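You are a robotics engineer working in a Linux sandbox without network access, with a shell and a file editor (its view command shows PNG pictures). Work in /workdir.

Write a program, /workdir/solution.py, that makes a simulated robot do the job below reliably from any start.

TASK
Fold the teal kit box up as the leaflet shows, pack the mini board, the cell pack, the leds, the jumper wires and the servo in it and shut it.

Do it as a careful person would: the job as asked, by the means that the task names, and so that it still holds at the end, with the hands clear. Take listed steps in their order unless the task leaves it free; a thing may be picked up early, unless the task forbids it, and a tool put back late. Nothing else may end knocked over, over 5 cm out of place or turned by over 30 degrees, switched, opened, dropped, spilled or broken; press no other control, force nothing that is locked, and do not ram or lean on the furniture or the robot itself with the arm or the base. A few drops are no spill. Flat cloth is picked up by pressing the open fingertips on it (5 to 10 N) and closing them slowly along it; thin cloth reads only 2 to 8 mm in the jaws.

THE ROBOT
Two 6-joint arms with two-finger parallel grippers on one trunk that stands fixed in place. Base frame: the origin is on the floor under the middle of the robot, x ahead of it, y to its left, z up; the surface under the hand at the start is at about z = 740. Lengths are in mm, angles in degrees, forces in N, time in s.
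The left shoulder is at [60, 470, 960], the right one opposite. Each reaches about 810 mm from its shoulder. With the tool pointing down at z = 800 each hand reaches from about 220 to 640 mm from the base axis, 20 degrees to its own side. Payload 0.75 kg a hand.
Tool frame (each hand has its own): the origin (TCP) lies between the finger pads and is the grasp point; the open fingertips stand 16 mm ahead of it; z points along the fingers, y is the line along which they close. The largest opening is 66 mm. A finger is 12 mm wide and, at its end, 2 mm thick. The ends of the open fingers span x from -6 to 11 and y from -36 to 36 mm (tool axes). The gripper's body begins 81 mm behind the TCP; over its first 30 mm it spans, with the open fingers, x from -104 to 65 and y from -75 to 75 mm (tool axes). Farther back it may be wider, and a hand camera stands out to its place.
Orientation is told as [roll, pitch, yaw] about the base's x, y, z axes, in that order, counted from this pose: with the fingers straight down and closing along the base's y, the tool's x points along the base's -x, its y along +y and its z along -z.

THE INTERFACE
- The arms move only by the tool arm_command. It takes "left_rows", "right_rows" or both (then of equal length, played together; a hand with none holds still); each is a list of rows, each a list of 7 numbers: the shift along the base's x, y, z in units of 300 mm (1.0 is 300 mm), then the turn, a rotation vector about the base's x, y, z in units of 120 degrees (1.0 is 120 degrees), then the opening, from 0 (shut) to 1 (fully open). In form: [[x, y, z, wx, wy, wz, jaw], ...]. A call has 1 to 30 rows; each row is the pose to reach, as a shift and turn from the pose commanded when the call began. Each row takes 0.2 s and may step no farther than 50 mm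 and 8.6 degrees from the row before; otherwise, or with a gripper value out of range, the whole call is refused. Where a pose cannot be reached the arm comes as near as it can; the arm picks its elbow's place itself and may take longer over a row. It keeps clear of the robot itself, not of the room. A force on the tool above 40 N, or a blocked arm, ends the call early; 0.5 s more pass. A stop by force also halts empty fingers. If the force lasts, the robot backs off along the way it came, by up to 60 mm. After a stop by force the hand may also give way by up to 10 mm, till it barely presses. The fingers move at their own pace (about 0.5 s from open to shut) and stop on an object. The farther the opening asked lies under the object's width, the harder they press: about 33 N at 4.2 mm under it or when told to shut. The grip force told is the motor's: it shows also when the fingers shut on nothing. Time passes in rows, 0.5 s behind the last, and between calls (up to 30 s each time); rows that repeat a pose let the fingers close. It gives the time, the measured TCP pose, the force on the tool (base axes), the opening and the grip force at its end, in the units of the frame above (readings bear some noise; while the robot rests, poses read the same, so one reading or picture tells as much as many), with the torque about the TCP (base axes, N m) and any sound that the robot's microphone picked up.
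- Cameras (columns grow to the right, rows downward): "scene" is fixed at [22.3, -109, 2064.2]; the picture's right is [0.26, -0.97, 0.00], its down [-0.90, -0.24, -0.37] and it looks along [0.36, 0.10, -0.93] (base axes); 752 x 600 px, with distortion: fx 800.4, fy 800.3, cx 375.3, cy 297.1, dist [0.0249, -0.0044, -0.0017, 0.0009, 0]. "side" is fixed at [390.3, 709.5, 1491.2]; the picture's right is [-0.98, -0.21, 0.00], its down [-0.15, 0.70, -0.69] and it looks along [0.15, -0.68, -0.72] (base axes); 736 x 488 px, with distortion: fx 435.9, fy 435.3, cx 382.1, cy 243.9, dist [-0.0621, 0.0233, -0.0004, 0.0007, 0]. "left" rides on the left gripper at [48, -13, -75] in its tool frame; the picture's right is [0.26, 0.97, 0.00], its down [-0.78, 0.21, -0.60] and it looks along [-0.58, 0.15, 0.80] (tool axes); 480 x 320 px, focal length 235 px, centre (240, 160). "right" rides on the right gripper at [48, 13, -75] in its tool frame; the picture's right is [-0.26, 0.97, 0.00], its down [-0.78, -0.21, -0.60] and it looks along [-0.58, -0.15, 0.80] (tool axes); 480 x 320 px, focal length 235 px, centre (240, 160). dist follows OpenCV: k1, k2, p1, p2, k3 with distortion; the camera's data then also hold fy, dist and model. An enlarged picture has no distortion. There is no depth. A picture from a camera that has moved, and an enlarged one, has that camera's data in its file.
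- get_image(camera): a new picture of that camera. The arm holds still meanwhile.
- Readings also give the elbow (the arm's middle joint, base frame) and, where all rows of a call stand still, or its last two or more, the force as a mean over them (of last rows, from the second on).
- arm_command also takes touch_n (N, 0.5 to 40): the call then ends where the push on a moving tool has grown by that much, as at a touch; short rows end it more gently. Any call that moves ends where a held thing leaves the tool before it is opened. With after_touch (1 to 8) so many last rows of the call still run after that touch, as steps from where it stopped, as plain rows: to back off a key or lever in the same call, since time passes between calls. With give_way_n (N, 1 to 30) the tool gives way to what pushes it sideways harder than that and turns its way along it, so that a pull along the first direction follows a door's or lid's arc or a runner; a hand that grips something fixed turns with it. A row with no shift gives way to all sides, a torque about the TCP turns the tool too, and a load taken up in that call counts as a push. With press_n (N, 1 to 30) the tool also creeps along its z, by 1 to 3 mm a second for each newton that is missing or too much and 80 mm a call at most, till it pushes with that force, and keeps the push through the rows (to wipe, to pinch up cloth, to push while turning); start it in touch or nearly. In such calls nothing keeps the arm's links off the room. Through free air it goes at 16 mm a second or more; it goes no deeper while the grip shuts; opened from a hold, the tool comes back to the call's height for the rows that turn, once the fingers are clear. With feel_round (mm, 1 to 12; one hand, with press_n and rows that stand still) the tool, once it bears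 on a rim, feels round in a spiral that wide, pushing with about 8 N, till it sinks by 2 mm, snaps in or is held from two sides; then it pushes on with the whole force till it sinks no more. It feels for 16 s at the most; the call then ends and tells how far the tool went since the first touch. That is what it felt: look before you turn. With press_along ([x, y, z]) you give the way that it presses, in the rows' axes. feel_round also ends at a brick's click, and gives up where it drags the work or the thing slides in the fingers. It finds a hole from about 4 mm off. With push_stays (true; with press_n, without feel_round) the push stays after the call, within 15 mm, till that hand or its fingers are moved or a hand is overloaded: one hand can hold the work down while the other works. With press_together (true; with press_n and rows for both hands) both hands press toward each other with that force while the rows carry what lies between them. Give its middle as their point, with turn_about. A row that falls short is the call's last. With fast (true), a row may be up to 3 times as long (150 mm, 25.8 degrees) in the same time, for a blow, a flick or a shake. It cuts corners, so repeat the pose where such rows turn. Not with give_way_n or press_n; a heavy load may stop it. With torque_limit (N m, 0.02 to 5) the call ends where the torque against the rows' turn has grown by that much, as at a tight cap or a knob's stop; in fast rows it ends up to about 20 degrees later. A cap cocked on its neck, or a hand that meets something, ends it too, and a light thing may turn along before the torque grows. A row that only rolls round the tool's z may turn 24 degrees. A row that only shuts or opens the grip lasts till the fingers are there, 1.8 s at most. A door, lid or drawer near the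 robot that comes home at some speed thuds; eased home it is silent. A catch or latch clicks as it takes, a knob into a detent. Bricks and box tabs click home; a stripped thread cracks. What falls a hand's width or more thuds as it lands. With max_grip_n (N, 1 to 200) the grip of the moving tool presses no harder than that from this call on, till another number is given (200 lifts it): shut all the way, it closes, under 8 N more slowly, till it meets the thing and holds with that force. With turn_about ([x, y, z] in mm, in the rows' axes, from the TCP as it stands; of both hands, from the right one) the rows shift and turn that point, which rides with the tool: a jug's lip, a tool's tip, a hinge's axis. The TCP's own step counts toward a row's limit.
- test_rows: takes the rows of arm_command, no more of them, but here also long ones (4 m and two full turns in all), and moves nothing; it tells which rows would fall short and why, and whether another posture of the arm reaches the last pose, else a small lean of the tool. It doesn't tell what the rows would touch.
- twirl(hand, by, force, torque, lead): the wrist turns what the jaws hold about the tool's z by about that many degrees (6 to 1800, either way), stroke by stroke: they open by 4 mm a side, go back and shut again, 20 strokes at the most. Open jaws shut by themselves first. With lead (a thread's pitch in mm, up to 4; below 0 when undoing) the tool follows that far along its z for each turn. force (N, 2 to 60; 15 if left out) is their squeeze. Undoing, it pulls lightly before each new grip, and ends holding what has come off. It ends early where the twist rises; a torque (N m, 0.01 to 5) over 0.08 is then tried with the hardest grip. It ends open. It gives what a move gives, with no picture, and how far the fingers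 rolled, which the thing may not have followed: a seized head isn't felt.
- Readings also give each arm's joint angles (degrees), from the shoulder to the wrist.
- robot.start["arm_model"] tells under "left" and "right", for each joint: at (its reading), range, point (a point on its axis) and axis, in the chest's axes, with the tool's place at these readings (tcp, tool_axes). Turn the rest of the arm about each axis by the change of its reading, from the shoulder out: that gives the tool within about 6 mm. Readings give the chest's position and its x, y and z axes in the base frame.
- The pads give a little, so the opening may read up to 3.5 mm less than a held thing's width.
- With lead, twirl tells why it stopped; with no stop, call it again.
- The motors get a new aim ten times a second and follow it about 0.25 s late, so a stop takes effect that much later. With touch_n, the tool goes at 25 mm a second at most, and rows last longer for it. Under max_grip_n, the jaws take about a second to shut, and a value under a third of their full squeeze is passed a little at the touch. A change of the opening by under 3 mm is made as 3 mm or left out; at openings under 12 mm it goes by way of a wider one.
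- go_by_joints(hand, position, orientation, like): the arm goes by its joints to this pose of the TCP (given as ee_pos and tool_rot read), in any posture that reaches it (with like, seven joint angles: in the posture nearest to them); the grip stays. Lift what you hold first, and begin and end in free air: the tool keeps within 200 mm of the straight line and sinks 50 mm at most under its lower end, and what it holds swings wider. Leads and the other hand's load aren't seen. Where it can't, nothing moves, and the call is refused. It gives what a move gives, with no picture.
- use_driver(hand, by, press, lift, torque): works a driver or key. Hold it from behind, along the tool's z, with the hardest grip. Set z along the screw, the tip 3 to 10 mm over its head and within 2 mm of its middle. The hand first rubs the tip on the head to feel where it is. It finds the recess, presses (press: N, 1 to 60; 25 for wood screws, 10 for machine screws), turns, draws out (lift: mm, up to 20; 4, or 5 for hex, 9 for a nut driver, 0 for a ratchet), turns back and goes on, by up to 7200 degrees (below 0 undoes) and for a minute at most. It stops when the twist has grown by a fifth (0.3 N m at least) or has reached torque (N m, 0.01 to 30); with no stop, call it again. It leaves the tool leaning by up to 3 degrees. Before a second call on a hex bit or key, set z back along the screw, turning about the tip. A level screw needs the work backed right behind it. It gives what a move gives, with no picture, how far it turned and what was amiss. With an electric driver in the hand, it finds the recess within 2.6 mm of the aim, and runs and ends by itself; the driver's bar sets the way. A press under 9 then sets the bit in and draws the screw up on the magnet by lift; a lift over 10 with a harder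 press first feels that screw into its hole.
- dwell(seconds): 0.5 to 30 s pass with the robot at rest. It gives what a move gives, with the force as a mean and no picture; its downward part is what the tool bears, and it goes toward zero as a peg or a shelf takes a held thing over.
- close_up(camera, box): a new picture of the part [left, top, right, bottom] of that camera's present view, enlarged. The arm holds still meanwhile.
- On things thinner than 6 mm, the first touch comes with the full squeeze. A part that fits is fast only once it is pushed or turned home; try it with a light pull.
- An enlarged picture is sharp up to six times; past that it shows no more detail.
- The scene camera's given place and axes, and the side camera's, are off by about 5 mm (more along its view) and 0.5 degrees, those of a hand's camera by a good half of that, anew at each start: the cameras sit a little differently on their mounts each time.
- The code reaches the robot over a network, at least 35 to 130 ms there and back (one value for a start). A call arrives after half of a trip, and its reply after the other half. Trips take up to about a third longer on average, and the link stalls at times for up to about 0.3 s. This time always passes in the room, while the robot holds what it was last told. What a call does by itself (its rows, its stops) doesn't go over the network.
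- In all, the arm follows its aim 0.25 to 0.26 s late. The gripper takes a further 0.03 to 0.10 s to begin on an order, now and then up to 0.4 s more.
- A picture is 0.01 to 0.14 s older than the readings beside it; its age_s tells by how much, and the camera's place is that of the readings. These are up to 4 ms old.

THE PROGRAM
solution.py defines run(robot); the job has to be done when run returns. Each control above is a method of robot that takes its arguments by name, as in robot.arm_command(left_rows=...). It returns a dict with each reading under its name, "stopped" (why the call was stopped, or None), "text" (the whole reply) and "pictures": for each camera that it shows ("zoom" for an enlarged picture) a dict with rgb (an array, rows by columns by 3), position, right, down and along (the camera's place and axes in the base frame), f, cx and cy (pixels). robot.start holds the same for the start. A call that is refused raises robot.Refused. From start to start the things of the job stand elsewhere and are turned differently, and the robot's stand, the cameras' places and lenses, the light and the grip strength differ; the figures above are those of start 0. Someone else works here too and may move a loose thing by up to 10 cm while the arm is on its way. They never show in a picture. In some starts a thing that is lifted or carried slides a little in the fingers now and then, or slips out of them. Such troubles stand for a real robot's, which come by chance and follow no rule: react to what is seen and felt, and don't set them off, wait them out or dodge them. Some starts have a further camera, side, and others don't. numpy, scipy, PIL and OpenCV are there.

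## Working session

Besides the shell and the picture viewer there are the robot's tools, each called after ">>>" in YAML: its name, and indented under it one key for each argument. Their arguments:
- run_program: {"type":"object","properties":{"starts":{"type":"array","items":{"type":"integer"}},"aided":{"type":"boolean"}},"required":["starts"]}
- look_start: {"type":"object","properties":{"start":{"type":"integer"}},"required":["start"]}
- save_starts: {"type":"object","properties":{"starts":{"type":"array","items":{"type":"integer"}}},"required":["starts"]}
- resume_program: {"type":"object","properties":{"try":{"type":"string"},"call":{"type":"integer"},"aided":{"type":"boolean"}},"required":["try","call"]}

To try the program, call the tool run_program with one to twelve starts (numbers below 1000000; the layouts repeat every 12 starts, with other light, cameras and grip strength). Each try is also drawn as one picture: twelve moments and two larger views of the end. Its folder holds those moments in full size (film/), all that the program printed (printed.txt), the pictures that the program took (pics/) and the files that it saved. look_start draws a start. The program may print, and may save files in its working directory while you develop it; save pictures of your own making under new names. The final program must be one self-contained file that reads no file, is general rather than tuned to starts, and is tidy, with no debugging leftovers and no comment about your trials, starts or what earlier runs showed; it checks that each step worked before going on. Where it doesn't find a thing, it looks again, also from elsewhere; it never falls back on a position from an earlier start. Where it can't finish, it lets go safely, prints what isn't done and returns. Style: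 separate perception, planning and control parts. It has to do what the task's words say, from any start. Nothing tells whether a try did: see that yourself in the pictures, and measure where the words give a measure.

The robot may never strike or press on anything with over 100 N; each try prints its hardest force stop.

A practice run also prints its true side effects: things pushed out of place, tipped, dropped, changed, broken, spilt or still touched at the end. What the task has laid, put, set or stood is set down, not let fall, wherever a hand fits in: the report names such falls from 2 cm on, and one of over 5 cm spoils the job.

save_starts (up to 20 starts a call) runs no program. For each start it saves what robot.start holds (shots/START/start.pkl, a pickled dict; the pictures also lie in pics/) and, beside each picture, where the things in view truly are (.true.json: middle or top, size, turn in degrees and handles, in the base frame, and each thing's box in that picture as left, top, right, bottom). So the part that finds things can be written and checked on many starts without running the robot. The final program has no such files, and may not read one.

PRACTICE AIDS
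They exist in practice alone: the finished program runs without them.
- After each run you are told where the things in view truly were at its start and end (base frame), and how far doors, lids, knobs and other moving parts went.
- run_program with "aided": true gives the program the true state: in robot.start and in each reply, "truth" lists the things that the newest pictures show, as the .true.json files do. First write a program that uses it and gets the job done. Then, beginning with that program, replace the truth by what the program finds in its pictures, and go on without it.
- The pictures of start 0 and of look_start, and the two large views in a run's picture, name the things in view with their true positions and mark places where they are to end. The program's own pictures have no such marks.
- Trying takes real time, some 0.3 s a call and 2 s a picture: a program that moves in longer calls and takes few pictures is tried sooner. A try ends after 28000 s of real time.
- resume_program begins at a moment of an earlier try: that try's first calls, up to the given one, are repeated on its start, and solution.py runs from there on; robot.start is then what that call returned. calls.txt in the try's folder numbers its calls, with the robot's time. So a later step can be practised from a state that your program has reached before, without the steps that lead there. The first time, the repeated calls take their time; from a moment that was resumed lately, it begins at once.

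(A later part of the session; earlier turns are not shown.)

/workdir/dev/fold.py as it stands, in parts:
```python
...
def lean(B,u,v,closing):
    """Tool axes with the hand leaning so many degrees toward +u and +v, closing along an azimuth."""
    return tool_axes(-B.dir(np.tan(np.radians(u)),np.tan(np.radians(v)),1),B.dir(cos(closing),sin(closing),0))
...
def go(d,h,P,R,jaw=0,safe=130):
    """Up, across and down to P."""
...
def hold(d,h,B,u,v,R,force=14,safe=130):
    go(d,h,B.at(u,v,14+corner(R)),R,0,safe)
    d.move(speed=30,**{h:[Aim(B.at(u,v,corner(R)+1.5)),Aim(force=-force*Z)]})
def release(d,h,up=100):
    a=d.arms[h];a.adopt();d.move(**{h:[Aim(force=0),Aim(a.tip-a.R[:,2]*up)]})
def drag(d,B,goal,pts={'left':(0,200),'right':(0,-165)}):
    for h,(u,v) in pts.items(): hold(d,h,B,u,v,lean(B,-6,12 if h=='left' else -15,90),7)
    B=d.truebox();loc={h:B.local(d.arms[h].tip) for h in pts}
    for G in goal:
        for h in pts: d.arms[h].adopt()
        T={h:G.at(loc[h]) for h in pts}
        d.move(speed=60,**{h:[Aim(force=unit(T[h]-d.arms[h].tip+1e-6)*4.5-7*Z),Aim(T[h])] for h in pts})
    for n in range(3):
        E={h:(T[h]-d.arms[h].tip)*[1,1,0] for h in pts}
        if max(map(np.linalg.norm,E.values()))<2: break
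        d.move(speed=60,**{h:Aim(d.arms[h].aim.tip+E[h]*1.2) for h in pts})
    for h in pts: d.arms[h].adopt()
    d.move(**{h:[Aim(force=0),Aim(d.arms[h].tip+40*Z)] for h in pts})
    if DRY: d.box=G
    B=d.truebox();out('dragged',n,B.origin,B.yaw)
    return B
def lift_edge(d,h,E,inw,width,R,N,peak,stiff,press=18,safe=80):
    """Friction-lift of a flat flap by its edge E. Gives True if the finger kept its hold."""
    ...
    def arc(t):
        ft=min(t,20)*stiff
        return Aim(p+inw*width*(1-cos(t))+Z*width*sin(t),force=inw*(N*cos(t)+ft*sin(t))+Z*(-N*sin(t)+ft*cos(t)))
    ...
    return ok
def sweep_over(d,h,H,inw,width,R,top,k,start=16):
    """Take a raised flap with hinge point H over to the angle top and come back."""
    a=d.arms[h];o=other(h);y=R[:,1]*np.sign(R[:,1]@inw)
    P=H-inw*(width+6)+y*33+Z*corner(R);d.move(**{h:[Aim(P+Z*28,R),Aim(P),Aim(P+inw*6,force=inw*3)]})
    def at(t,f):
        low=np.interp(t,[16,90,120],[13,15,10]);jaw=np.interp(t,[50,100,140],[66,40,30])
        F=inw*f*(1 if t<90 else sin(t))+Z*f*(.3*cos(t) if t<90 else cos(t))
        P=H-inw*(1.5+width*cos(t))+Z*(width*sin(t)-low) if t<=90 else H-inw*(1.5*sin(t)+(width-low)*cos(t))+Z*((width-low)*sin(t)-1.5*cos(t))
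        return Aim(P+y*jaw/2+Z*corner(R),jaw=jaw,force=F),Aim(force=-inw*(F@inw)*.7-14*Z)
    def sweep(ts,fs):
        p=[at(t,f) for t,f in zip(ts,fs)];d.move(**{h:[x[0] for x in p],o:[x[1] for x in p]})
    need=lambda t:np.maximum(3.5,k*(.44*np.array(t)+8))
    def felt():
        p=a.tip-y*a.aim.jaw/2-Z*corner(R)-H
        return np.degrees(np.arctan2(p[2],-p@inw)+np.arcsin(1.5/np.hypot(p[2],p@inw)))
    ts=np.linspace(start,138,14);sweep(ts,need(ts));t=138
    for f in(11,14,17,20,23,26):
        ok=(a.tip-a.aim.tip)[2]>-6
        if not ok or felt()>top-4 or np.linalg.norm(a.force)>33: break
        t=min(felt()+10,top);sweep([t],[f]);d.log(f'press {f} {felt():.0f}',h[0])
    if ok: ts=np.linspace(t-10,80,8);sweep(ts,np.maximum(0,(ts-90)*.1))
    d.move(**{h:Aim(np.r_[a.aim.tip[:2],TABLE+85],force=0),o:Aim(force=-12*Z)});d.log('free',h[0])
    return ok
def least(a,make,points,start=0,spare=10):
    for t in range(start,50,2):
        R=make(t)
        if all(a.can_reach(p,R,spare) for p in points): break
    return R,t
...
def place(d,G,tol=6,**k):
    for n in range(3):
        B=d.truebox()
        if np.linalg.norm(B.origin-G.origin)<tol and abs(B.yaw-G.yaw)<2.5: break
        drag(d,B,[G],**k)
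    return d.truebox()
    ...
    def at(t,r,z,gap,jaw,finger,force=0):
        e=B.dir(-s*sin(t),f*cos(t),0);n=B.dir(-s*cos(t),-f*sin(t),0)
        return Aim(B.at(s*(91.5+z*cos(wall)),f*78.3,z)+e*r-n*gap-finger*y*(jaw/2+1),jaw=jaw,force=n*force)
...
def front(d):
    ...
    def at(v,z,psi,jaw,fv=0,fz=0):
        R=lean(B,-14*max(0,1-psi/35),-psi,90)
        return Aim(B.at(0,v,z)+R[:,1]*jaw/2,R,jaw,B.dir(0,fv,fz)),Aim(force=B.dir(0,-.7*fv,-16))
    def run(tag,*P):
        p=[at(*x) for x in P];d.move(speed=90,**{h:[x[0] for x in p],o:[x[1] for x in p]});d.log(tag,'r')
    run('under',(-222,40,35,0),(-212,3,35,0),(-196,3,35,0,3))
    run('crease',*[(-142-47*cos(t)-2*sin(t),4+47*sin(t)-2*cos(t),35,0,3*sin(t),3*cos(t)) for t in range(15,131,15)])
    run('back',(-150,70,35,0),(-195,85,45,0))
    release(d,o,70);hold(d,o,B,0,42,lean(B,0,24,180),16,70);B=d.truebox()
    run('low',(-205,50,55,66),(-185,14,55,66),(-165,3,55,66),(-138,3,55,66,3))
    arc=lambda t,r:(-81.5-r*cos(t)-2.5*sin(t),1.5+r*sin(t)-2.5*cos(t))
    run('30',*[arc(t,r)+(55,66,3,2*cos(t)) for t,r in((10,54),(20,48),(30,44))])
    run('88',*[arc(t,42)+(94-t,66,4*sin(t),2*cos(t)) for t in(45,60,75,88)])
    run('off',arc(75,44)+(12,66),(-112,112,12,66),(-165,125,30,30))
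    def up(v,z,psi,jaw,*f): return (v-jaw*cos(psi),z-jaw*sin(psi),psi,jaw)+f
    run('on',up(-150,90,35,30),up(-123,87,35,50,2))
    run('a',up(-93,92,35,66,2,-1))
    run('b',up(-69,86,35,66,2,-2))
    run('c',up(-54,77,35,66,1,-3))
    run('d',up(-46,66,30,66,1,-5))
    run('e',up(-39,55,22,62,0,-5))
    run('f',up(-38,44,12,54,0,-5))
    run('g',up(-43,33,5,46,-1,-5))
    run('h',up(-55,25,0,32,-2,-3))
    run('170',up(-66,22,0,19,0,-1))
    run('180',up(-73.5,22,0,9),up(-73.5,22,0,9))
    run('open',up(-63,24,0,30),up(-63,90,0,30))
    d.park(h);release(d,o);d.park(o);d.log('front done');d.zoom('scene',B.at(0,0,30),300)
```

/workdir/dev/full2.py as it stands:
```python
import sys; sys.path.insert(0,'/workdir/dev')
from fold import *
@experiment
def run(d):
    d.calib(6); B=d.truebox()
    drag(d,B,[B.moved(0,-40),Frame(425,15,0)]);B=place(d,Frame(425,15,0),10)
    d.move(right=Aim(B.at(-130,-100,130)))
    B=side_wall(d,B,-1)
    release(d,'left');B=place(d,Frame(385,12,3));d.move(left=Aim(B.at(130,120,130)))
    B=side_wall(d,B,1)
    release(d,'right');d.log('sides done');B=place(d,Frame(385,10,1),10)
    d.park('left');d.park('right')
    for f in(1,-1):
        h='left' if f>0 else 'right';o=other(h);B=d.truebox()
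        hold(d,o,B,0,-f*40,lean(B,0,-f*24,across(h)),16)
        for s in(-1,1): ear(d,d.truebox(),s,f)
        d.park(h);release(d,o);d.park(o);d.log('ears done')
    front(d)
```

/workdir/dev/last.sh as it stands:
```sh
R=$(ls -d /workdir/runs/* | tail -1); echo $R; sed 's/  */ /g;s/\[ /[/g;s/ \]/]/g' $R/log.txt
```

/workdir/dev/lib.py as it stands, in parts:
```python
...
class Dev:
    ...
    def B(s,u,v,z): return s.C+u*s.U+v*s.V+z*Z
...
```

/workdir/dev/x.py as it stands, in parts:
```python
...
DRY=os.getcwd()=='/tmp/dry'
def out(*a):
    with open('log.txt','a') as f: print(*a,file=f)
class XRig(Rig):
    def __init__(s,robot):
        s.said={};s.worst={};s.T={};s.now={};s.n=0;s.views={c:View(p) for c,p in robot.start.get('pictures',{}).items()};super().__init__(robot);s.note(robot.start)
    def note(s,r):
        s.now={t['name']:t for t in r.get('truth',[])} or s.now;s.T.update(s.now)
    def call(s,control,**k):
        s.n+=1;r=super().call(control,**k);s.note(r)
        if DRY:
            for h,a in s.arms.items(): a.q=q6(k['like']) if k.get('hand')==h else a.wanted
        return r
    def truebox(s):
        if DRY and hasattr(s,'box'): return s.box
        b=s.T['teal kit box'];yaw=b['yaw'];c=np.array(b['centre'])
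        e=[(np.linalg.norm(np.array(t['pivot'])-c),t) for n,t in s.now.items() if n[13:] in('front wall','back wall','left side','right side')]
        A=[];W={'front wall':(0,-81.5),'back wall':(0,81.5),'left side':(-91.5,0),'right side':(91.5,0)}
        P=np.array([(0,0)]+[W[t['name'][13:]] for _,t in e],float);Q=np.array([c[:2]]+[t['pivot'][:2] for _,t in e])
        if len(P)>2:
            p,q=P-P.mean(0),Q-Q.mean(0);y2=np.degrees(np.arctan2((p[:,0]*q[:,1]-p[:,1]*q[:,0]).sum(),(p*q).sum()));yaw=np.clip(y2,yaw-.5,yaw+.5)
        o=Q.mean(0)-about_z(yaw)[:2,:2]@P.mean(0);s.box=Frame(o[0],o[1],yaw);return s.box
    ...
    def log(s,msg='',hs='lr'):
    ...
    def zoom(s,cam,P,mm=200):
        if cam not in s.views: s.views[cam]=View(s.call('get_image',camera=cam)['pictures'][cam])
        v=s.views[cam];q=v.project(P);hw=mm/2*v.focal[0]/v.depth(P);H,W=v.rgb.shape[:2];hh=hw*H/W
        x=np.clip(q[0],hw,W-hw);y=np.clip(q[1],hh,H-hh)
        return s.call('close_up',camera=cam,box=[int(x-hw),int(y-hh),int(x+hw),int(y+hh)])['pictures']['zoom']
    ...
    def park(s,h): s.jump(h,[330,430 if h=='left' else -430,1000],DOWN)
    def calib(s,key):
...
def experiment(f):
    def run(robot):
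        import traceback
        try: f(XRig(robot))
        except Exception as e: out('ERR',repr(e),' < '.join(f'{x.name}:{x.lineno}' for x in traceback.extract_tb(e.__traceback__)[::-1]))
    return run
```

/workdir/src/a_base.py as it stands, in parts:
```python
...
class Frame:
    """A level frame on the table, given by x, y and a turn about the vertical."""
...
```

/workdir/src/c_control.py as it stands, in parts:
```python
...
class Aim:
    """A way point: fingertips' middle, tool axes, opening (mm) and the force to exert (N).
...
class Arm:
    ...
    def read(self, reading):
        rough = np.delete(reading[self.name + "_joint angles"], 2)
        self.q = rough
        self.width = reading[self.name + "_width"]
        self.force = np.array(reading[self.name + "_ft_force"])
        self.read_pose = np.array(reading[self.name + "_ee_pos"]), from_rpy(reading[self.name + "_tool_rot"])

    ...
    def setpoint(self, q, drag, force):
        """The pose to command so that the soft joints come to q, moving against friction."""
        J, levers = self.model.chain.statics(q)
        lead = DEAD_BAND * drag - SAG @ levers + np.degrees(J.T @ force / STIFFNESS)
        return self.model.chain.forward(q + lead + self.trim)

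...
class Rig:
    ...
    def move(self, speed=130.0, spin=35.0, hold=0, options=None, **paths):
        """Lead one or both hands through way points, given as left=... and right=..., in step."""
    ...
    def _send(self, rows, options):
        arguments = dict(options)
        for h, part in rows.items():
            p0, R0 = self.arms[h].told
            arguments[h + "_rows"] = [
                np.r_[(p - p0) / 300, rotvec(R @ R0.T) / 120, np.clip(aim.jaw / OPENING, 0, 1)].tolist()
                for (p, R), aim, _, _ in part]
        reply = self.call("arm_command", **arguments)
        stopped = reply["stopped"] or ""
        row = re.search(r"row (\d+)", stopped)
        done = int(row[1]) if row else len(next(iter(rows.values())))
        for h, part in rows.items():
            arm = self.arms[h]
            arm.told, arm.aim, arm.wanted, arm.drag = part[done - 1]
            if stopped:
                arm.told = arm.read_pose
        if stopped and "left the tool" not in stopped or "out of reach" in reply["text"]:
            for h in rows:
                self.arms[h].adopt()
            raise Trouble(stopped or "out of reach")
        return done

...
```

```bash
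cd /workdir
python3 - <<'E'
s=open('dev/fold.py').read()
a=s.index("    run('30'");b=s.index("    d.park(h);release(d,o);d.park(o);d.log('front done')")
s=s[:a]+'''    run('30',*[arc(t,57)+(55,66,3,2*cos(t)) for t in(10,20,30)])
    run('88',*[arc(t,55)+(94-t,66,4*sin(t),2*cos(t)) for t in(45,60,75,88)])
    run('off',arc(75,57)+(12,66),(-112,112,12,66),(-165,125,30,30))
    for s in(-1,1):
        R=lean(B,-10,-20,180);P=B.at(s*91.5,-35,44)-B.dir(s*33,0,0)
        d.move(right=[Aim(P+B.dir(s*14,-10,90),R,66),Aim(P+B.dir(s*14,0,0))]);d.move(speed=40,right=[Aim(P-B.dir(s*2,0,0),force=B.dir(-s*2,0,0))]);d.log('nudge','r')
        d.move(right=[Aim(P+B.dir(s*14,0,0),force=0),Aim(P+B.dir(s*14,-10,90))]);d.log('nudged','r')
    def up(v,z,v0,z0,*f): return (v0,z0,np.degrees(np.arctan2(z-z0,v-v0)),np.hypot(v-v0,z-z0))+f
    run('on',up(-150,130,-180,105),up(-150,90,-180,62),up(-123,87,-160,52,2))
    run('a',up(-93,93,-133,53,2,-1))
    run('b',up(-69,91,-109,51,2,-1))
    run('c',up(-46,83,-84,42,4,-1))
    run('d',up(-38,66,-82,40,4,-3))
    run('e',up(-37,52,-82,36,3,-4))
    run('f',up(-41,38,-82,30,2,-4))
    run('g',up(-52,27,-82,25,1,-3))
    run('h',up(-64,22,-83,22,0,-1))
    run('180',(-83,22,0,8),(-83,22,0,8))
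    run('open',(-90,24,0,30),(-90,90,0,30))
'''+s[b:]
open('dev/fold.py','w').write(s)
E
cp solution.py dev/full2.py
cat > solution.py <<'E'
import sys; sys.path.insert(0,'/workdir/dev')
from fold import *
@experiment
def run(d):
    d.calib(6); front(d)
E
python3 dev/dry.py 6; grep "=\|ERR" /tmp/dry/log.txt; grep -c . runs/036_start6/calls.txt
```

```text
dry ok
lift -1.0 [  -0.  -201.5   -1. ] e-0 hands=10 [ -11.4 -108.4  104.5]
rest hands=13 [ -11.4 -111.1  104.5]
crease hands=24 [  -2.5 -118.6   46.9]
88 hands=28 [-23.9  -3.5 111.4]
nudge rreach=10 rlim=6 
nudged rreach=10 rlim=6 
g hands=27 [-20.6   0.  118.3]
h hands=24 [-21.8  -0.5 109.3]
180 hands=29 [-21.8  -6.  109.3]
open hands=26 [-21.8  -2.  111.3]
157
```

>>> resume_program:
  try: "runs/036_start6"
  call: 121
  aided: true

```text
start 6: the program ran to its end; ended at 313 s after 43 calls; force stops 0; side effects: none; picture: runs/037_start6/film.png
truly, at the start (base frame, mm): teal kit box middle [460.0, 51.0, 741.0], turned -7.0 degrees; mini board middle [296.0, -380.0, 748.0], turned -113.0 degrees; teal kit box inside top [460.0, 53.0, 743.0], turned -7.0 degrees; cell pack middle [621.0, -249.0, 748.0], turned -58.0 degrees; leds middle [452.0, -369.0, 748.0], turned 60.0 degrees; jumper wires middle [614.0, -359.0, 748.0], turned -109.0 degrees; servo middle [320.0, -274.0, 749.0], turned 125.0 degrees; teal kit box left side middle [340.0, 65.0, 741.0], turned to 0.0 degrees (shut 90.0, open 0.0); teal kit box left front ear middle [328.0, -42.0, 741.0], turned to -0.0 degrees (shut 90.0, open 0.0); teal kit box left back ear middle [353.0, 172.0, 741.0], turned to 0.0 degrees (shut 90.0, open 0.0); teal kit box front wall middle [447.0, -59.0, 741.0], turned to -0.0 degrees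 (shut 90.0, open 0.0); teal kit box wall top middle [443.0, -91.0, 741.0], turned to -0.0 degrees (shut 90.0, open 0.0); teal kit box inner wall middle [440.0, -123.0, 741.0], turned to -0.0 degrees (shut 90.0, open 0.0); teal kit box back wall middle [473.0, 161.0, 741.0], turned to -0.0 degrees (shut 90.0, open 0.0); teal kit box left lid wing middle [377.0, 282.0, 741.0], turned to 0.0 degrees (shut 90.0, open 0.0); teal kit box right side middle [580.0, 37.0, 741.0], turned to -0.0 degrees (shut 90.0, open 0.0)
truly, at the end (base frame, mm): teal kit box middle [389.0, 9.0, 741.0], turned 3.0 degrees; mini board middle [296.0, -380.0, 748.0], turned -113.0 degrees; teal kit box inside top [389.0, 11.0, 743.0], turned 3.0 degrees; cell pack middle [621.0, -249.0, 748.0], turned -58.0 degrees; leds middle [452.0, -369.0, 748.0], turned 60.0 degrees; jumper wires middle [614.0, -359.0, 748.0], turned -109.0 degrees; servo middle [320.0, -274.0, 749.0], turned 125.0 degrees; purple keycap middle [345.0, 442.0, 746.0], turned -92.0 degrees; orange keycap middle [345.0, 392.0, 746.0], turned -87.0 degrees; green keycap middle [345.0, 492.0, 746.0], turned -88.0 degrees; blue keycap middle [397.0, 442.0, 746.0], turned -94.0 degrees; red keycap middle [397.0, 392.0, 746.0], turned -90.0 degrees; white keycap middle [397.0, 492.0, 746.0], turned -96.0 degrees; teal kit box lid flap middle [372.0, 326.0, 742.0], turned to 0.1 degrees (shut 90.0, open 0.0); yellow keycap middle [449.0, 442.0, 746.0], turned -83.0 degrees; pink keycap middle [449.0, 492.0, 746.0], turned -89.0 degrees
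truly, parts that move: teal kit box left side turns from 90 (shut) to 0 (open) degrees: 0 at the start, 0 to 161.6 on the way, 86.5 at the end; teal kit box left front ear turns from 90 (shut) to 0 (open) degrees: -0 at the start, -77.4 to 165 on the way, 85.8 at the end; teal kit box left back ear turns from 90 (shut) to 0 (open) degrees: 0 at the start, -78.8 to 170.5 on the way, 90 at the end; teal kit box front wall turns from 90 (shut) to 0 (open) degrees: -0 at the start, -0 to 90.4 on the way, 51 at the end; teal kit box wall top turns from 90 (shut) to 0 (open) degrees: -0 at the start, -0.2 to 100.1 on the way, 54.7 at the end; teal kit box inner wall turns from 90 (shut) to 0 (open) degrees: -0 at the start, -1.8 to 71 on the way, 33.2 at the end; teal kit box back wall turns from 90 (shut) to 0 (open) degrees: -0 at the start, -0.1 to 0.8 on the way, 0 at the end; teal kit box left lid wing turns from 90 (shut) to 0 (open) degrees: 0 at the start, 0 to 0.3 on the way, 0.2 at the end
```

```bash
cd /workdir && sh dev/last.sh
```

```text
/workdir/runs/037_start6
9 lift -2.9 [-2.4 -201.4 -2.7] e-5 |R -1.6,-155.7,44.5 e 1,-5,-3 F -2,-12,1 | IW=15 LBE=90 LFE=86 LS=79 RBE=86 RFE=88 RS=81 WT=26 
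10 rest |R -0.8,-174.5,35.2 e -1,-0,-2 F 2,3,3 | IW=-1 WT=7 
11 under |R -1.2,-201.7,-1.6 e -1,-6,-5 F -8,-9,3 | WT=5 
12 crease |R -0.9,-120.9,43.0 e -1,-1,-3 F -5,-6,3 | IW=16 WT=100 
13 back |R 0.5,-195.5,82.6 e 0,-0,-2 F 5,3,-3 | IW=5 WT=49 
18 low |R -1.0,-121.0,26.7 e -1,-2,-3 F -5,-7,3 | FW=1 
19 30 |R -0.9,-113.7,51.4 e -1,-1,-4 F 1,-2,-5 | FW=27 
20 88 |R -1.1,-50.2,63.1 e -0,3,3 F -5,-8,4 | FW=88 LFE=94 RFE=93 WT=47 
21 off |R -0.1,-153.4,130.8 e 0,-1,-2 F 5,3,-1 | FW=42 LFE=86 WT=48 
23 nudge |R -57.1,-35.0,43.1 e -1,0,-1 F -7,-4,2 | LFE=88 LS=92 
24 nudged |R -73.6,-46.0,131.2 e -1,-1,-3 F -2,-2,-4 | LFE=86 LS=86 RFE=88 
26 nudge |R 60.5,-38.5,39.6 e 4,-3,-4 F 12,7,-5 | box -1,-2,1 y-1 t0 FW=40 RS=92 
27 nudged |R 73.0,-46.5,129.9 e 1,-1,-4 F -2,0,-3 | box -1,-2,1 y-1 t0 RS=88 
28 on |R -2.0,-138.5,68.1 e -2,3,-1 F -5,-3,2 | box -1,-2,1 y-1 t0 FW=45 
29 a |R -1.8,-112.4,69.6 e -2,1,-3 F -4,-3,2 | box -1,-2,1 y-1 t0 FW=59 WT=55 
30 b |R -1.1,-87.7,68.7 e -1,1,-2 F -4,-5,2 | box -1,-2,1 y-1 t0 FW=72 IW=6 LFE=87 WT=59 
31 c |R -1.2,-64.2,61.7 e -1,1,-1 F -4,-7,3 w57.0 | box -1,-2,1 y-1 t0 FW=90 LFE=92 RFE=90 WT=53 
32 d |R 0.4,-61.6,50.1 e 1,-2,-3 F -4,-10,5 | box -1,-2,1 y-1 t0 IW=12 LFE=95 LS=88 WT=75 
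33 e |R 0.5,-61.3,40.9 e 1,-2,-3 F -4,-9,5 | box -1,-2,1 y-1 t0 IW=15 LS=89 WT=91 
34 f |R 1.1,-64.6,32.8 e 2,-3,-1 F -5,-9,9 | box -1,-2,1 y-1 t0 IW=28 LFE=93 LS=90 WT=98 
35 g |R 1.4,-69.1,24.1 e 2,-2,-2 F 0,-2,-0 | box -1,-2,1 y-1 t0 IW=52 LFE=92 stopped in row 2 (right hand): the held thing left the tool; the commanded pose is now the measured one
36 h |R 3.1,-72.6,26.7 e 3,1,5 F -4,-7,-1 w21.7 | IW=62 LFE=90 
37 180 |R 3.4,-74.1,26.9 e 3,5,5 F 7,9,-7 w19.2 | FW=89 IW=71 WT=92 
38 open |R 3.0,-70.5,96.7 e 3,4,7 F -1,0,-4 | FW=51 IW=33 LFE=86 LS=86 RFE=88 WT=55 
41 front done |L -29.8,419.7,255.7 e 0,0,0 F 5,-3,0 |R -85.5,-434.9,255.3 e -1,0,-1 F 3,0,1 | box 1,-2,1 y-1 t0 
```

```bash
cd /workdir
python3 - <<'E'
s=open('dev/x.py').read()
s=s.replace("        s.n+=1;r=super().call(control,**k);s.note(r)\n","        s.keep();s.n+=1;r=super().call(control,**k);s.note(r)\n")
s=s.replace("    def truebox(s):",'''    def keep(s):
        s.kept[s.n]={h:(a.told,(a.aim.tip,a.aim.R,a.aim.jaw,a.aim.force),a.wanted,a.drag,a.model.errors) for h,a in s.arms.items()}
    def restore(s,run,n):
        s.n=n;s.truebox()
        if DRY: return s.calib(6)
        s.kept={k:v for k,v in pickle.load(open(glob.glob(f'/workdir/runs/{run:03d}_*/kept.pkl')[0],'rb')).items() if k<=n}
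        for h,a in s.arms.items(): a.told,aim,a.wanted,a.drag,a.model.errors=s.kept[n][h];a.aim=Aim(*aim)
    def truebox(s):''')
s=s.replace("s.said={};","s.kept={};s.said={};")
s=s.replace('''        try: f(XRig(robot))
''','''        d=XRig(robot)
        try: f(d)
''').replace("[::-1]))\n    return run","[::-1]))\n        d.keep();pickle.dump(d.kept,open('kept.pkl','wb'))\n    return run")
open('dev/x.py','w').write(s)
s=open('dev/fold.py').read()
a=s.index("    run('g',up(");b=s.index("    d.park(h);release(d,o);d.park(o);d.log('front done')")
s=s[:a]+'''    run('g',up(-52,22,-82,20,2,-3))
    run('h',up(-58,10,-83,10,3,-1))
    run('V1',(-82,9,0,12,4),(-82,9,0,7,4),(-82,9,0,7,4))
    run('re',(-83,9,-5,26,4),(-83,9,-5,26,4))
    run('V2a',(-82,9,-5,12,4),(-82,9,-5,7,4))
    run('V2b',(-82,9,0,7,6))
    run('V2c',(-82,9,5,7,8))
    run('V2d',(-82,9,10,7,8))
    run('open',(-90,14,0,30),(-90,90,0,30))
'''+s[b:]
s=s.replace("R=lean(B,-14*max(0,1-psi/35),-psi,90)","R=lean(B,-14*np.clip(1-psi/35,0,1),-psi,90)")
open('dev/fold.py','w').write(s)
E
cat > solution.py <<'E'
import sys; sys.path.insert(0,'/workdir/dev')
from fold import *
@experiment
def run(d):
    d.n=121;d.calib(6); front(d)
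E
python3 dev/dry.py 6; grep "=\|ERR" /tmp/dry/log.txt | tail -9
```

```text
dry ok
nudge rreach=10 rlim=6 
nudged rreach=10 rlim=6 
g hands=25 [-20.6   0.  113.3]
h hands=20 [ -2.4   2.5 102.2]
V1 hands=25 [ -2.4  -3.  101.2]
re rlim=5 hands=11 [-12.6  11.2 101. ]
V2a rlim=7 hands=17 [-12.8   5.2 101.6]
V2b hands=28 [ -2.4  -5.5 101.2]
open hands=24 [-21.8  -2.  101.3]
```

>>> resume_program:
  try: "runs/036_start6"
  call: 121
  aided: true

```text
start 6: the program ran to its end; ended at 318 s after 48 calls; force stops 0; side effects: none; picture: runs/038_start6/film.png
truly, at the start (base frame, mm): teal kit box middle [460.0, 51.0, 741.0], turned -7.0 degrees; mini board middle [296.0, -380.0, 748.0], turned -113.0 degrees; teal kit box inside top [460.0, 53.0, 743.0], turned -7.0 degrees; cell pack middle [621.0, -249.0, 748.0], turned -58.0 degrees; leds middle [452.0, -369.0, 748.0], turned 60.0 degrees; jumper wires middle [614.0, -359.0, 748.0], turned -109.0 degrees; servo middle [320.0, -274.0, 749.0], turned 125.0 degrees; teal kit box left side middle [340.0, 65.0, 741.0], turned to 0.0 degrees (shut 90.0, open 0.0); teal kit box left front ear middle [328.0, -42.0, 741.0], turned to -0.0 degrees (shut 90.0, open 0.0); teal kit box left back ear middle [353.0, 172.0, 741.0], turned to 0.0 degrees (shut 90.0, open 0.0); teal kit box front wall middle [447.0, -59.0, 741.0], turned to -0.0 degrees (shut 90.0, open 0.0); teal kit box wall top middle [443.0, -91.0, 741.0], turned to -0.0 degrees (shut 90.0, open 0.0); teal kit box inner wall middle [440.0, -123.0, 741.0], turned to -0.0 degrees (shut 90.0, open 0.0); teal kit box back wall middle [473.0, 161.0, 741.0], turned to -0.0 degrees (shut 90.0, open 0.0); teal kit box left lid wing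 middle [377.0, 282.0, 741.0], turned to 0.0 degrees (shut 90.0, open 0.0); teal kit box right side middle [580.0, 37.0, 741.0], turned to -0.0 degrees (shut 90.0, open 0.0)
truly, at the end (base frame, mm): teal kit box middle [390.0, 9.0, 741.0], turned 4.0 degrees; mini board middle [296.0, -380.0, 748.0], turned -113.0 degrees; teal kit box inside top [390.0, 11.0, 743.0], turned 4.0 degrees; cell pack middle [621.0, -249.0, 748.0], turned -58.0 degrees; leds middle [452.0, -369.0, 748.0], turned 60.0 degrees; jumper wires middle [614.0, -359.0, 748.0], turned -109.0 degrees; servo middle [320.0, -274.0, 749.0], turned 125.0 degrees; purple keycap middle [345.0, 442.0, 746.0], turned -92.0 degrees; orange keycap middle [345.0, 392.0, 746.0], turned -87.0 degrees; green keycap middle [345.0, 492.0, 746.0], turned -88.0 degrees; blue keycap middle [397.0, 442.0, 746.0], turned -94.0 degrees; red keycap middle [397.0, 392.0, 746.0], turned -90.0 degrees; white keycap middle [397.0, 492.0, 746.0], turned -96.0 degrees; teal kit box lid flap middle [370.0, 326.0, 742.0], turned to 0.1 degrees (shut 90.0, open 0.0); yellow keycap middle [449.0, 442.0, 746.0], turned -83.0 degrees; pink keycap middle [449.0, 492.0, 746.0], turned -89.0 degrees
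truly, parts that move: teal kit box left side turns from 90 (shut) to 0 (open) degrees: 0 at the start, 0 to 91.9 on the way, 88.3 at the end; teal kit box left front ear turns from 90 (shut) to 0 (open) degrees: -0 at the start, -0 to 94.8 on the way, 89.6 at the end; teal kit box left back ear turns from 90 (shut) to 0 (open) degrees: 0 at the start, 0 to 90.2 on the way, 90.1 at the end; teal kit box front wall turns from 90 (shut) to 0 (open) degrees: -0 at the start, -0 to 90.5 on the way, 89.9 at the end; teal kit box wall top turns from 90 (shut) to 0 (open) degrees: -0 at the start, -0 to 101.5 on the way, 69.5 at the end; teal kit box inner wall turns from 90 (shut) to 0 (open) degrees: -0 at the start, -1.8 to 109.4 on the way, 109 at the end; teal kit box back wall turns from 90 (shut) to 0 (open) degrees: -0 at the start, -0.1 to 0.2 on the way, 0 at the end; teal kit box left lid wing turns from 90 (shut) to 0 (open) degrees: 0 at the start, 0 to 0 on the way, 0 at the end
```

```bash
cd /workdir && sh dev/last.sh | tail -15
```

```text
151 b |R -1.4,-88.0,68.2 e -1,1,-3 F -4,-5,2 | FW=71 IW=6 LFE=87 WT=60 
152 c |R -0.9,-64.7,61.5 e -1,0,-1 F -4,-7,3 w57.0 | FW=90 LFE=92 RFE=90 WT=54 
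153 d |R 0.6,-61.7,50.5 e 1,-2,-2 F -6,-9,5 | IW=9 LFE=95 LS=88 RFE=93 WT=77 
154 e |R 0.5,-61.4,40.8 e 1,-2,-3 F -4,-8,6 | IW=15 LS=89 WT=90 
155 f |R 1.4,-63.2,33.0 e 2,-2,-1 F -3,-7,7 | IW=26 LFE=93 LS=90 WT=98 
156 g |R 3.0,-69.8,21.4 e 3,-3,0 F -0,-0,0 | IW=55 LFE=92 RFE=92 stopped in row 2 (right hand): the held thing left the tool; the commanded pose is now the measured one
157 h |R 3.4,-71.4,19.5 e 3,-1,10 F 2,2,4 | IW=60 stopped in row 1 (right hand): the held thing left the tool; the commanded pose is now the measured one
158 V1 |R 5.0,-73.0,20.2 e 5,5,11 F 5,3,-2 w21.1 | IW=68 LFE=90 RFE=90 WT=94 
159 re |R 4.0,-69.4,21.3 e 4,1,13 F -10,-16,7 w27.9 | IW=59 WT=96 
160 V2a |R 6.0,-72.7,22.6 e 6,6,14 F 4,2,-0 w19.8 | IW=80 WT=84 
161 V2b |R 5.1,-75.1,22.9 e 5,3,14 F 3,-2,1 w13.9 | IW=100 LS=89 WT=72 
162 V2c |R 5.2,-77.0,23.2 e 5,2,14 F 4,-5,3 w10.4 | IW=108 WT=70 
163 V2d |R 4.9,-76.5,22.6 e 5,2,13 F 3,-5,1 w11.6 | IW=109 
164 open |R 1.1,-68.6,98.6 e 1,6,9 F -1,-1,-4 | 
167 front done |L -33.3,421.3,255.6 e 0,0,0 F 4,-2,1 |R -83.5,-434.4,254.8 e -1,-0,-1 F 5,1,1 | 
```

```bash
cd /workdir
cat > solution.py <<'E'
import sys; sys.path.insert(0,'/workdir/dev')
from fold import *
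@experiment
def run(d):
    d.restore(38,163);B=d.truebox();h='right';o='left'
    def at(v,z,psi,jaw,fv=0,fz=0):
        R=lean(B,-14*np.clip(1-psi/35,0,1),-psi,90)
        return Aim(B.at(0,v,z)+R[:,1]*jaw/2,R,jaw,B.dir(0,fv,fz)),Aim(force=B.dir(0,-.7*fv,-16))
    def run(tag,*P):
        p=[at(*x) for x in P];d.move(speed=90,**{h:[x[0] for x in p],o:[x[1] for x in p]});d.log(tag,'r');out(d.reply['text'][:150].replace('\n',' '),[k for k in d.reply if not k.startswith(('left','right'))])
    run('b4',(-82,20,4,5,4))
    run('b-2',(-82,20,-2,5,4))
    run('open',(-88,20,0,22),(-88,9,0,22))
    run('pinch',(-81,9,0,6),(-81,9,0,6),(-81,9,0,6))
    run('open',(-90,14,0,24),(-90,85,0,24),(-78,85,0,0))
    run('top',(-78,62,0,0),(-78,60,0,0,0,-14),(-78,60,0,0,0,-14))
    run('up',(-78,85,0,0))
    d.park(h);release(d,o);d.park(o);d.log('front done');d.zoom('scene',B.at(0,0,30),300)
E
```

```text
(no output)
```

>>> resume_program:
  try: "runs/038_start6"
  call: 163
  aided: true

```text
start 6: the program ran to its end; ended at 327 s after 12 calls; force stops 0; side effects: none; picture: runs/039_start6/film.png
truly, at the start (base frame, mm): teal kit box middle [460.0, 51.0, 741.0], turned -7.0 degrees; mini board middle [296.0, -380.0, 748.0], turned -113.0 degrees; teal kit box inside top [460.0, 53.0, 743.0], turned -7.0 degrees; cell pack middle [621.0, -249.0, 748.0], turned -58.0 degrees; leds middle [452.0, -369.0, 748.0], turned 60.0 degrees; jumper wires middle [614.0, -359.0, 748.0], turned -109.0 degrees; servo middle [320.0, -274.0, 749.0], turned 125.0 degrees; teal kit box left side middle [340.0, 65.0, 741.0], turned to 0.0 degrees (shut 90.0, open 0.0); teal kit box left front ear middle [328.0, -42.0, 741.0], turned to -0.0 degrees (shut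 90.0, open 0.0); teal kit box left back ear middle [353.0, 172.0, 741.0], turned to 0.0 degrees (shut 90.0, open 0.0); teal kit box front wall middle [447.0, -59.0, 741.0], turned to -0.0 degrees (shut 90.0, open 0.0); teal kit box wall top middle [443.0, -91.0, 741.0], turned to -0.0 degrees (shut 90.0, open 0.0); teal kit box inner wall middle [440.0, -123.0, 741.0], turned to -0.0 degrees (shut 90.0, open 0.0); teal kit box back wall middle [473.0, 161.0, 741.0], turned to -0.0 degrees (shut 90.0, open 0.0); teal kit box left lid wing middle [377.0, 282.0, 741.0], turned to 0.0 degrees (shut 90.0, open 0.0); teal kit box right side middle [580.0, 37.0, 741.0], turned to -0.0 degrees (shut 90.0, open 0.0)
truly, at the end (base frame, mm): teal kit box middle [389.0, 8.0, 741.0], turned 3.0 degrees; mini board middle [296.0, -380.0, 748.0], turned -113.0 degrees; teal kit box inside top [389.0, 10.0, 743.0], turned 3.0 degrees; cell pack middle [621.0, -249.0, 748.0], turned -58.0 degrees; leds middle [452.0, -369.0, 748.0], turned 60.0 degrees; jumper wires middle [614.0, -359.0, 748.0], turned -109.0 degrees; servo middle [320.0, -274.0, 749.0], turned 125.0 degrees; purple keycap middle [345.0, 442.0, 746.0], turned -92.0 degrees; orange keycap middle [345.0, 392.0, 746.0], turned -87.0 degrees; green keycap middle [345.0, 492.0, 746.0], turned -88.0 degrees; blue keycap middle [397.0, 442.0, 746.0], turned -94.0 degrees; red keycap middle [397.0, 392.0, 746.0], turned -90.0 degrees; white keycap middle [397.0, 492.0, 746.0], turned -96.0 degrees; teal kit box lid flap middle [373.0, 325.0, 742.0], turned to 0.1 degrees (shut 90.0, open 0.0); yellow keycap middle [449.0, 442.0, 746.0], turned -83.0 degrees; pink keycap middle [449.0, 492.0, 746.0], turned -89.0 degrees
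truly, parts that move: teal kit box left side turns from 90 (shut) to 0 (open) degrees: 0 at the start, 0 to 91.9 on the way, 88.8 at the end; teal kit box left front ear turns from 90 (shut) to 0 (open) degrees: -0 at the start, -0 to 94.8 on the way, 89.6 at the end; teal kit box left back ear turns from 90 (shut) to 0 (open) degrees: 0 at the start, 0 to 90.2 on the way, 90 at the end; teal kit box front wall turns from 90 (shut) to 0 (open) degrees: -0 at the start, -0 to 90.5 on the way, 89.6 at the end; teal kit box wall top turns from 90 (shut) to 0 (open) degrees: -0 at the start, -0 to 101.5 on the way, 80.8 at the end; teal kit box inner wall turns from 90 (shut) to 0 (open) degrees: -0 at the start, -1.8 to 109.4 on the way, 98.4 at the end; teal kit box back wall turns from 90 (shut) to 0 (open) degrees: -0 at the start, -0.1 to 1.3 on the way, 0 at the end; teal kit box left lid wing turns from 90 (shut) to 0 (open) degrees: 0 at the start, 0 to 0 on the way, 0 at the end
```

```bash
cd /workdir && sh dev/last.sh | tail -22; ls runs/039*/pics
```

```text
/workdir/runs/039_start6
164 b4 |R 1.5,-77.8,27.1 e 2,2,7 F -3,-9,-3 w9.7 | box -2,-1,3 y-0 t1 BW=1 FW=90 IW=109 LBE=90 LFE=90 LS=88 RBE=86 RFE=90 WT=69 
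time_s: 311.1 left_ee_pos: [387.2, 59.4, 762.7] left_tool_rot: [1.3, 25.8, 98.6] left_ft_force: [-1.5, 3.4, 15.5] left_torque: [-0.04, 0.0, -0.03] lef ['stopped', 'text', 'time_s', 'chest position', 'chest axes', 'truth', 'pictures']
165 b-2 |R 2.0,-78.4,26.8 e 2,1,7 F -6,-13,0 w8.6 | box -2,-1,3 y-0 t1 IW=104 WT=76 
time_s: 312.4 left_ee_pos: [387.2, 59.4, 762.6] left_tool_rot: [1.2, 25.7, 98.5] left_ft_force: [-1.1, 3.4, 14.7] left_torque: [-0.03, -0.03, -0.04] l ['stopped', 'text', 'time_s', 'chest position', 'chest axes', 'truth', 'pictures']
166 open |R 2.7,-73.3,21.0 e 3,4,12 F 1,1,2 | box -2,-1,1 y-0 t0 BW=0 IW=101 WT=78 
time_s: 313.4 left_ee_pos: [387.3, 59.6, 761.9] left_tool_rot: [1.1, 25.7, 98.4] left_ft_force: [-1.0, 0.5, 15.0] left_torque: [-0.09, -0.06, -0.01] l ['stopped', 'text', 'time_s', 'chest position', 'chest axes', 'truth', 'pictures']
167 pinch |R 3.5,-78.5,18.9 e 4,-0,10 F -2,-2,1 w8.7 | WT=80 
time_s: 314.6 left_ee_pos: [387.4, 60.2, 761.7] left_tool_rot: [1.2, 25.6, 98.4] left_ft_force: [-1.3, 2.1, 16.1] left_mean force: [-1.48, 1.71, 15.41 ['stopped', 'text', 'time_s', 'chest position', 'chest axes', 'truth', 'pictures']
168 open |R 5.1,-74.2,96.4 e 5,4,11 F 3,3,-2 | IW=100 
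time_s: 317.0 left_ee_pos: [387.4, 60.2, 761.7] left_tool_rot: [1.2, 25.6, 98.4] left_ft_force: [-1.8, 1.8, 15.9] left_torque: [-0.12, -0.06, 0.01] le ['stopped', 'text', 'time_s', 'chest position', 'chest axes', 'truth', 'pictures']
169 top |R 1.7,-77.7,62.2 e 2,0,2 F 2,3,17 | IW=98 heard: click, click
time_s: 319.0 left_ee_pos: [387.5, 60.2, 761.6] left_tool_rot: [1.2, 25.6, 98.4] left_ft_force: [0.0, 1.6, 15.1] left_torque: [-0.05, 0.02, -0.05] lef ['stopped', 'text', 'time_s', 'chest position', 'chest axes', 'heard', 'truth', 'pictures']
170 up |R 3.5,-76.1,92.0 e 4,2,7 F 0,-1,-3 | 
time_s: 320.4 left_ee_pos: [387.4, 60.1, 761.7] left_tool_rot: [1.2, 25.6, 98.3] left_ft_force: [-1.6, 2.6, 16.2] left_torque: [-0.1, -0.01, 0.01] lef ['stopped', 'text', 'time_s', 'chest position', 'chest axes', 'truth', 'pictures']
173 front done |L -32.9,421.0,255.6 e 0,0,0 F 5,-1,3 |R -86.1,-433.8,254.8 e -1,-0,-1 F 2,1,1 | 
215_scene.json
215_scene.png
216_zoom.json
216_zoom.png
```

View /workdir/runs/039_start6/pics/215_scene.png

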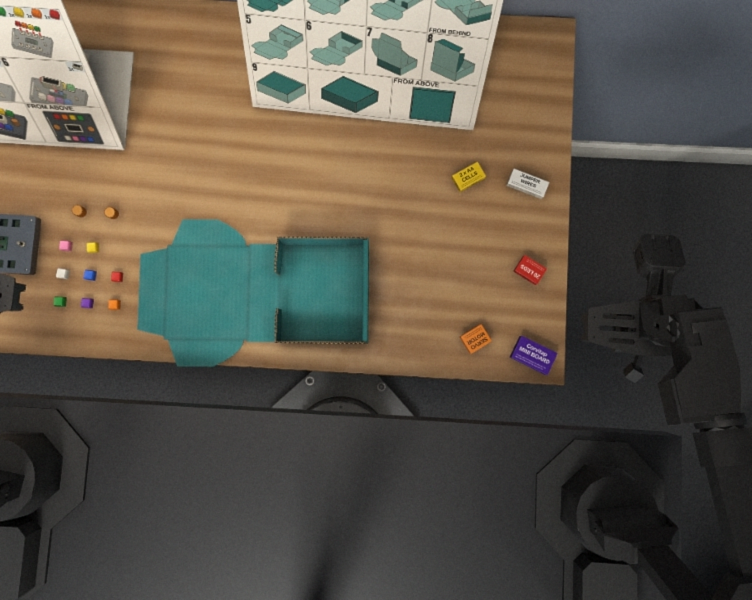

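View /workdir/runs/039_start6/pics/216_zoom.png

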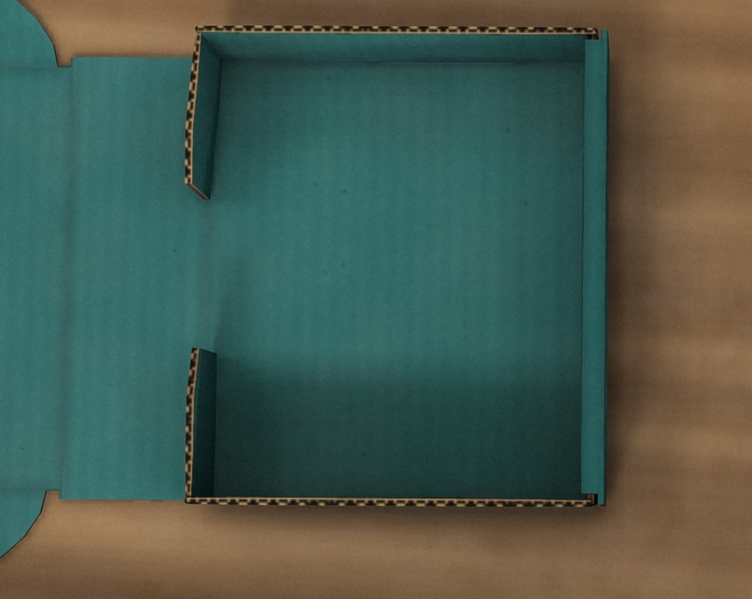

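```bash
cd /workdir
python3 - <<'E'
s=open('src/c_control.py').read()
s=s.replace("arm.told = arm.read_pose","arm.told = arm.setpoint(arm.q, np.array([0, 1, 1, 0, 0, 0]), np.zeros(3))")
open('src/c_control.py','w').write(s)
s=open('dev/fold.py').read()
s=s.replace("def drag(d,B,goal,pts={'left':(0,200),'right':(0,-165)}):\n    for h,(u,v) in pts.items(): hold(d,h,B,u,v,lean(B,-6,12 if h=='left' else -15,90),7)",
"def drag(d,B,goal,pts={'left':(0,200),'right':(0,-165)},az=90):\n    for h,(u,v) in pts.items(): hold(d,h,B,u,v,lean(B,-6,12 if h=='left' else -18,az if h=='right' else 90),7)")
s=s.replace("[Aim(force=0),Aim(d.arms[h].tip+40*Z)]","[Aim(force=0),Aim(d.arms[h].tip+(40 if az==90 else 90)*Z)]")
s=s.replace("def sweep_over(d,h,H,inw,width,R,top,k,start=16):","def sweep_over(d,h,H,inw,width,R,top,k,start=16,forces=(11,14,17,20,23,26)):").replace("for f in(11,14,17,20,23,26):","for f in forces:")
s+='''
def wing(d,s):
    h='left';o='right';a=d.left;lu=6 if s>0 else 9;v=228
    for N in(9.5,11,8,9.5):
        B=d.truebox()
        hold(d,o,B,-40*s,v-8,lean(B,0,-44,0),18,85)
        for n in range(2):
            B=d.truebox()
            R,t=least(a,lambda t:lean(B,lu*s,t,180),[B.at(112*s,v,0),B.at(100*s,v,35)]);out('side lean',t)
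            ok=lift_edge(d,h,B.at(136.8*s,v,0),B.dir(-s,0,0),49.5,R,N,44,.27);d.log('rest',h[0])
            if ok: break
        B=d.truebox()
        R,t=least(a,lambda t:lean(B,(lu+2)*s,t,180),[B.at(112*s,v,0),B.at(112*s,v,40),B.at(40*s,v,45)],16,6)
        if sweep_over(d,h,B.at(87.3*s,v+8,1.5),B.dir(-s,0,0),49.5,R,176,.1,forces=(6,7,8,10,12)) or DRY: break
        go(d,h,B.at(130*s,v+40,100),R,66,100)
    release(d,o,60)
def tuck(d):
    h='left';o='right';a=d.left;B=d.truebox()
    hold(d,o,B,0,225,lean(B,0,-44,0),16,90);B=d.truebox()
    for N in(9.5,11,8,9.5):
        ok=lift_edge(d,h,B.at(0,342,0),B.dir(0,-1,0),49.5,lean(B,0,12,90),N,50,.27);d.log('rest','l');B=d.truebox()
        if ok: break
    def at(v,z,psi,jaw,fv=0,fz=0):
        R=lean(B,0,psi,90)
        return Aim(B.at(0,v,z)-R[:,1]*jaw/2,R,jaw,B.dir(0,-fv,fz)),Aim(force=B.dir(0,.7*fv,-16))
    def run(tag,*P):
        p=[at(*x) for x in P];d.move(speed=90,**{h:[x[0] for x in p],o:[x[1] for x in p]});d.log(tag,'l')
    run('under',(362,40,35,0),(352,3,35,0),(337,3,35,0,3))
    run('crease',*[(292.5+38*cos(t)+3.5*sin(t),1.5+38*sin(t)-2*cos(t),35,0,4*sin(t),4*cos(t)) for t in range(15,106,15)])
    run('back',(315,45,35,0),(360,60,45,0))
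    release(d,o,70);hold(d,o,B,0,0,lean(B,0,-24,0),16,110);B=d.truebox()
    run('low',(355,50,55,66),(335,14,55,66),(318,3,55,66),(292,3,55,66,3))
    arc=lambda t,r:(81.5+r*cos(t)+2.5*sin(t),1.5+r*sin(t)-2.5*cos(t))
    run('20',*[arc(t,208)+(55,66,2,1) for t in(5,10,20)])
    run('55',*[arc(t,200)+(55,66,1,1) for t in(30,42,55)])
    run('90',*[arc(t,190)+(50,66,1,0) for t in(68,80,92)])
    run('off',arc(75,190)+(50,66),arc(55,200)+(50,66),arc(50,290)+(50,66))
    d.park(h);release(d,o);d.park(o);d.log('back wall done');d.zoom('scene',B.at(0,80,60),420)
'''
open('dev/fold.py','w').write(s)
E
cat > solution.py <<'E'
import sys; sys.path.insert(0,'/workdir/dev')
from fold import *
@experiment
def run(d):
    d.n=173;d.calib(6)
    B=place(d,Frame(395,-120,0),8,pts={'left':(0,200),'right':(0,0)},az=0)
    for s in(-1,1): wing(d,s)
    tuck(d)
E
python3 dev/dry.py 6; grep "=\|ERR\|lean" /tmp/dry/log.txt
```

```text
dry ok
side lean 0
lift -1.0 [-136.8  228.    -1. ] e-0 lplat=26 hands=3 rreach=4 rlim=3 [ 18.  204.8 150.5]
rest rlim=6 
press 6 148 lplat=23 rlim=6 
press 7 158 rlim=6 
press 8 168 rlim=6 
press 10 176 rlim=6 
free rlim=6 
side lean 0
lift -1.0 [136.8 228.   -1. ] e-0 rlim=6 hands=4 lreach=15 llim=6 [-62.  204.8 184.3]
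lift -1.0 [  0. 342.  -1.] e-0 hands=22 [ 22.  209.8 153. ]
```

```bash
cd /workdir && sed -i 's/Frame(395,-120,0)/Frame(395,-135,0)/; s/for s in(-1,1): wing(d,s)/for s in(-1,1): d.move(left=Aim(B.at(100*s,330,140)));wing(d,s)/; s/    tuck(d)/    d.move(left=Aim(B.at(0,380,140)));tuck(d)/' solution.py && python3 dev/dry.py 6; grep "=\|ERR\|lean" /tmp/dry/log.txt
```

```text
dry ok
side lean 0
lift -1.0 [-136.8  228.    -1. ] e-0 lplat=26 rreach=4 rlim=3 
press 6 148 lplat=23 
side lean 4
lift -1.0 [136.8 228.   -1. ] e-0 lreach=15 llim=6 
```

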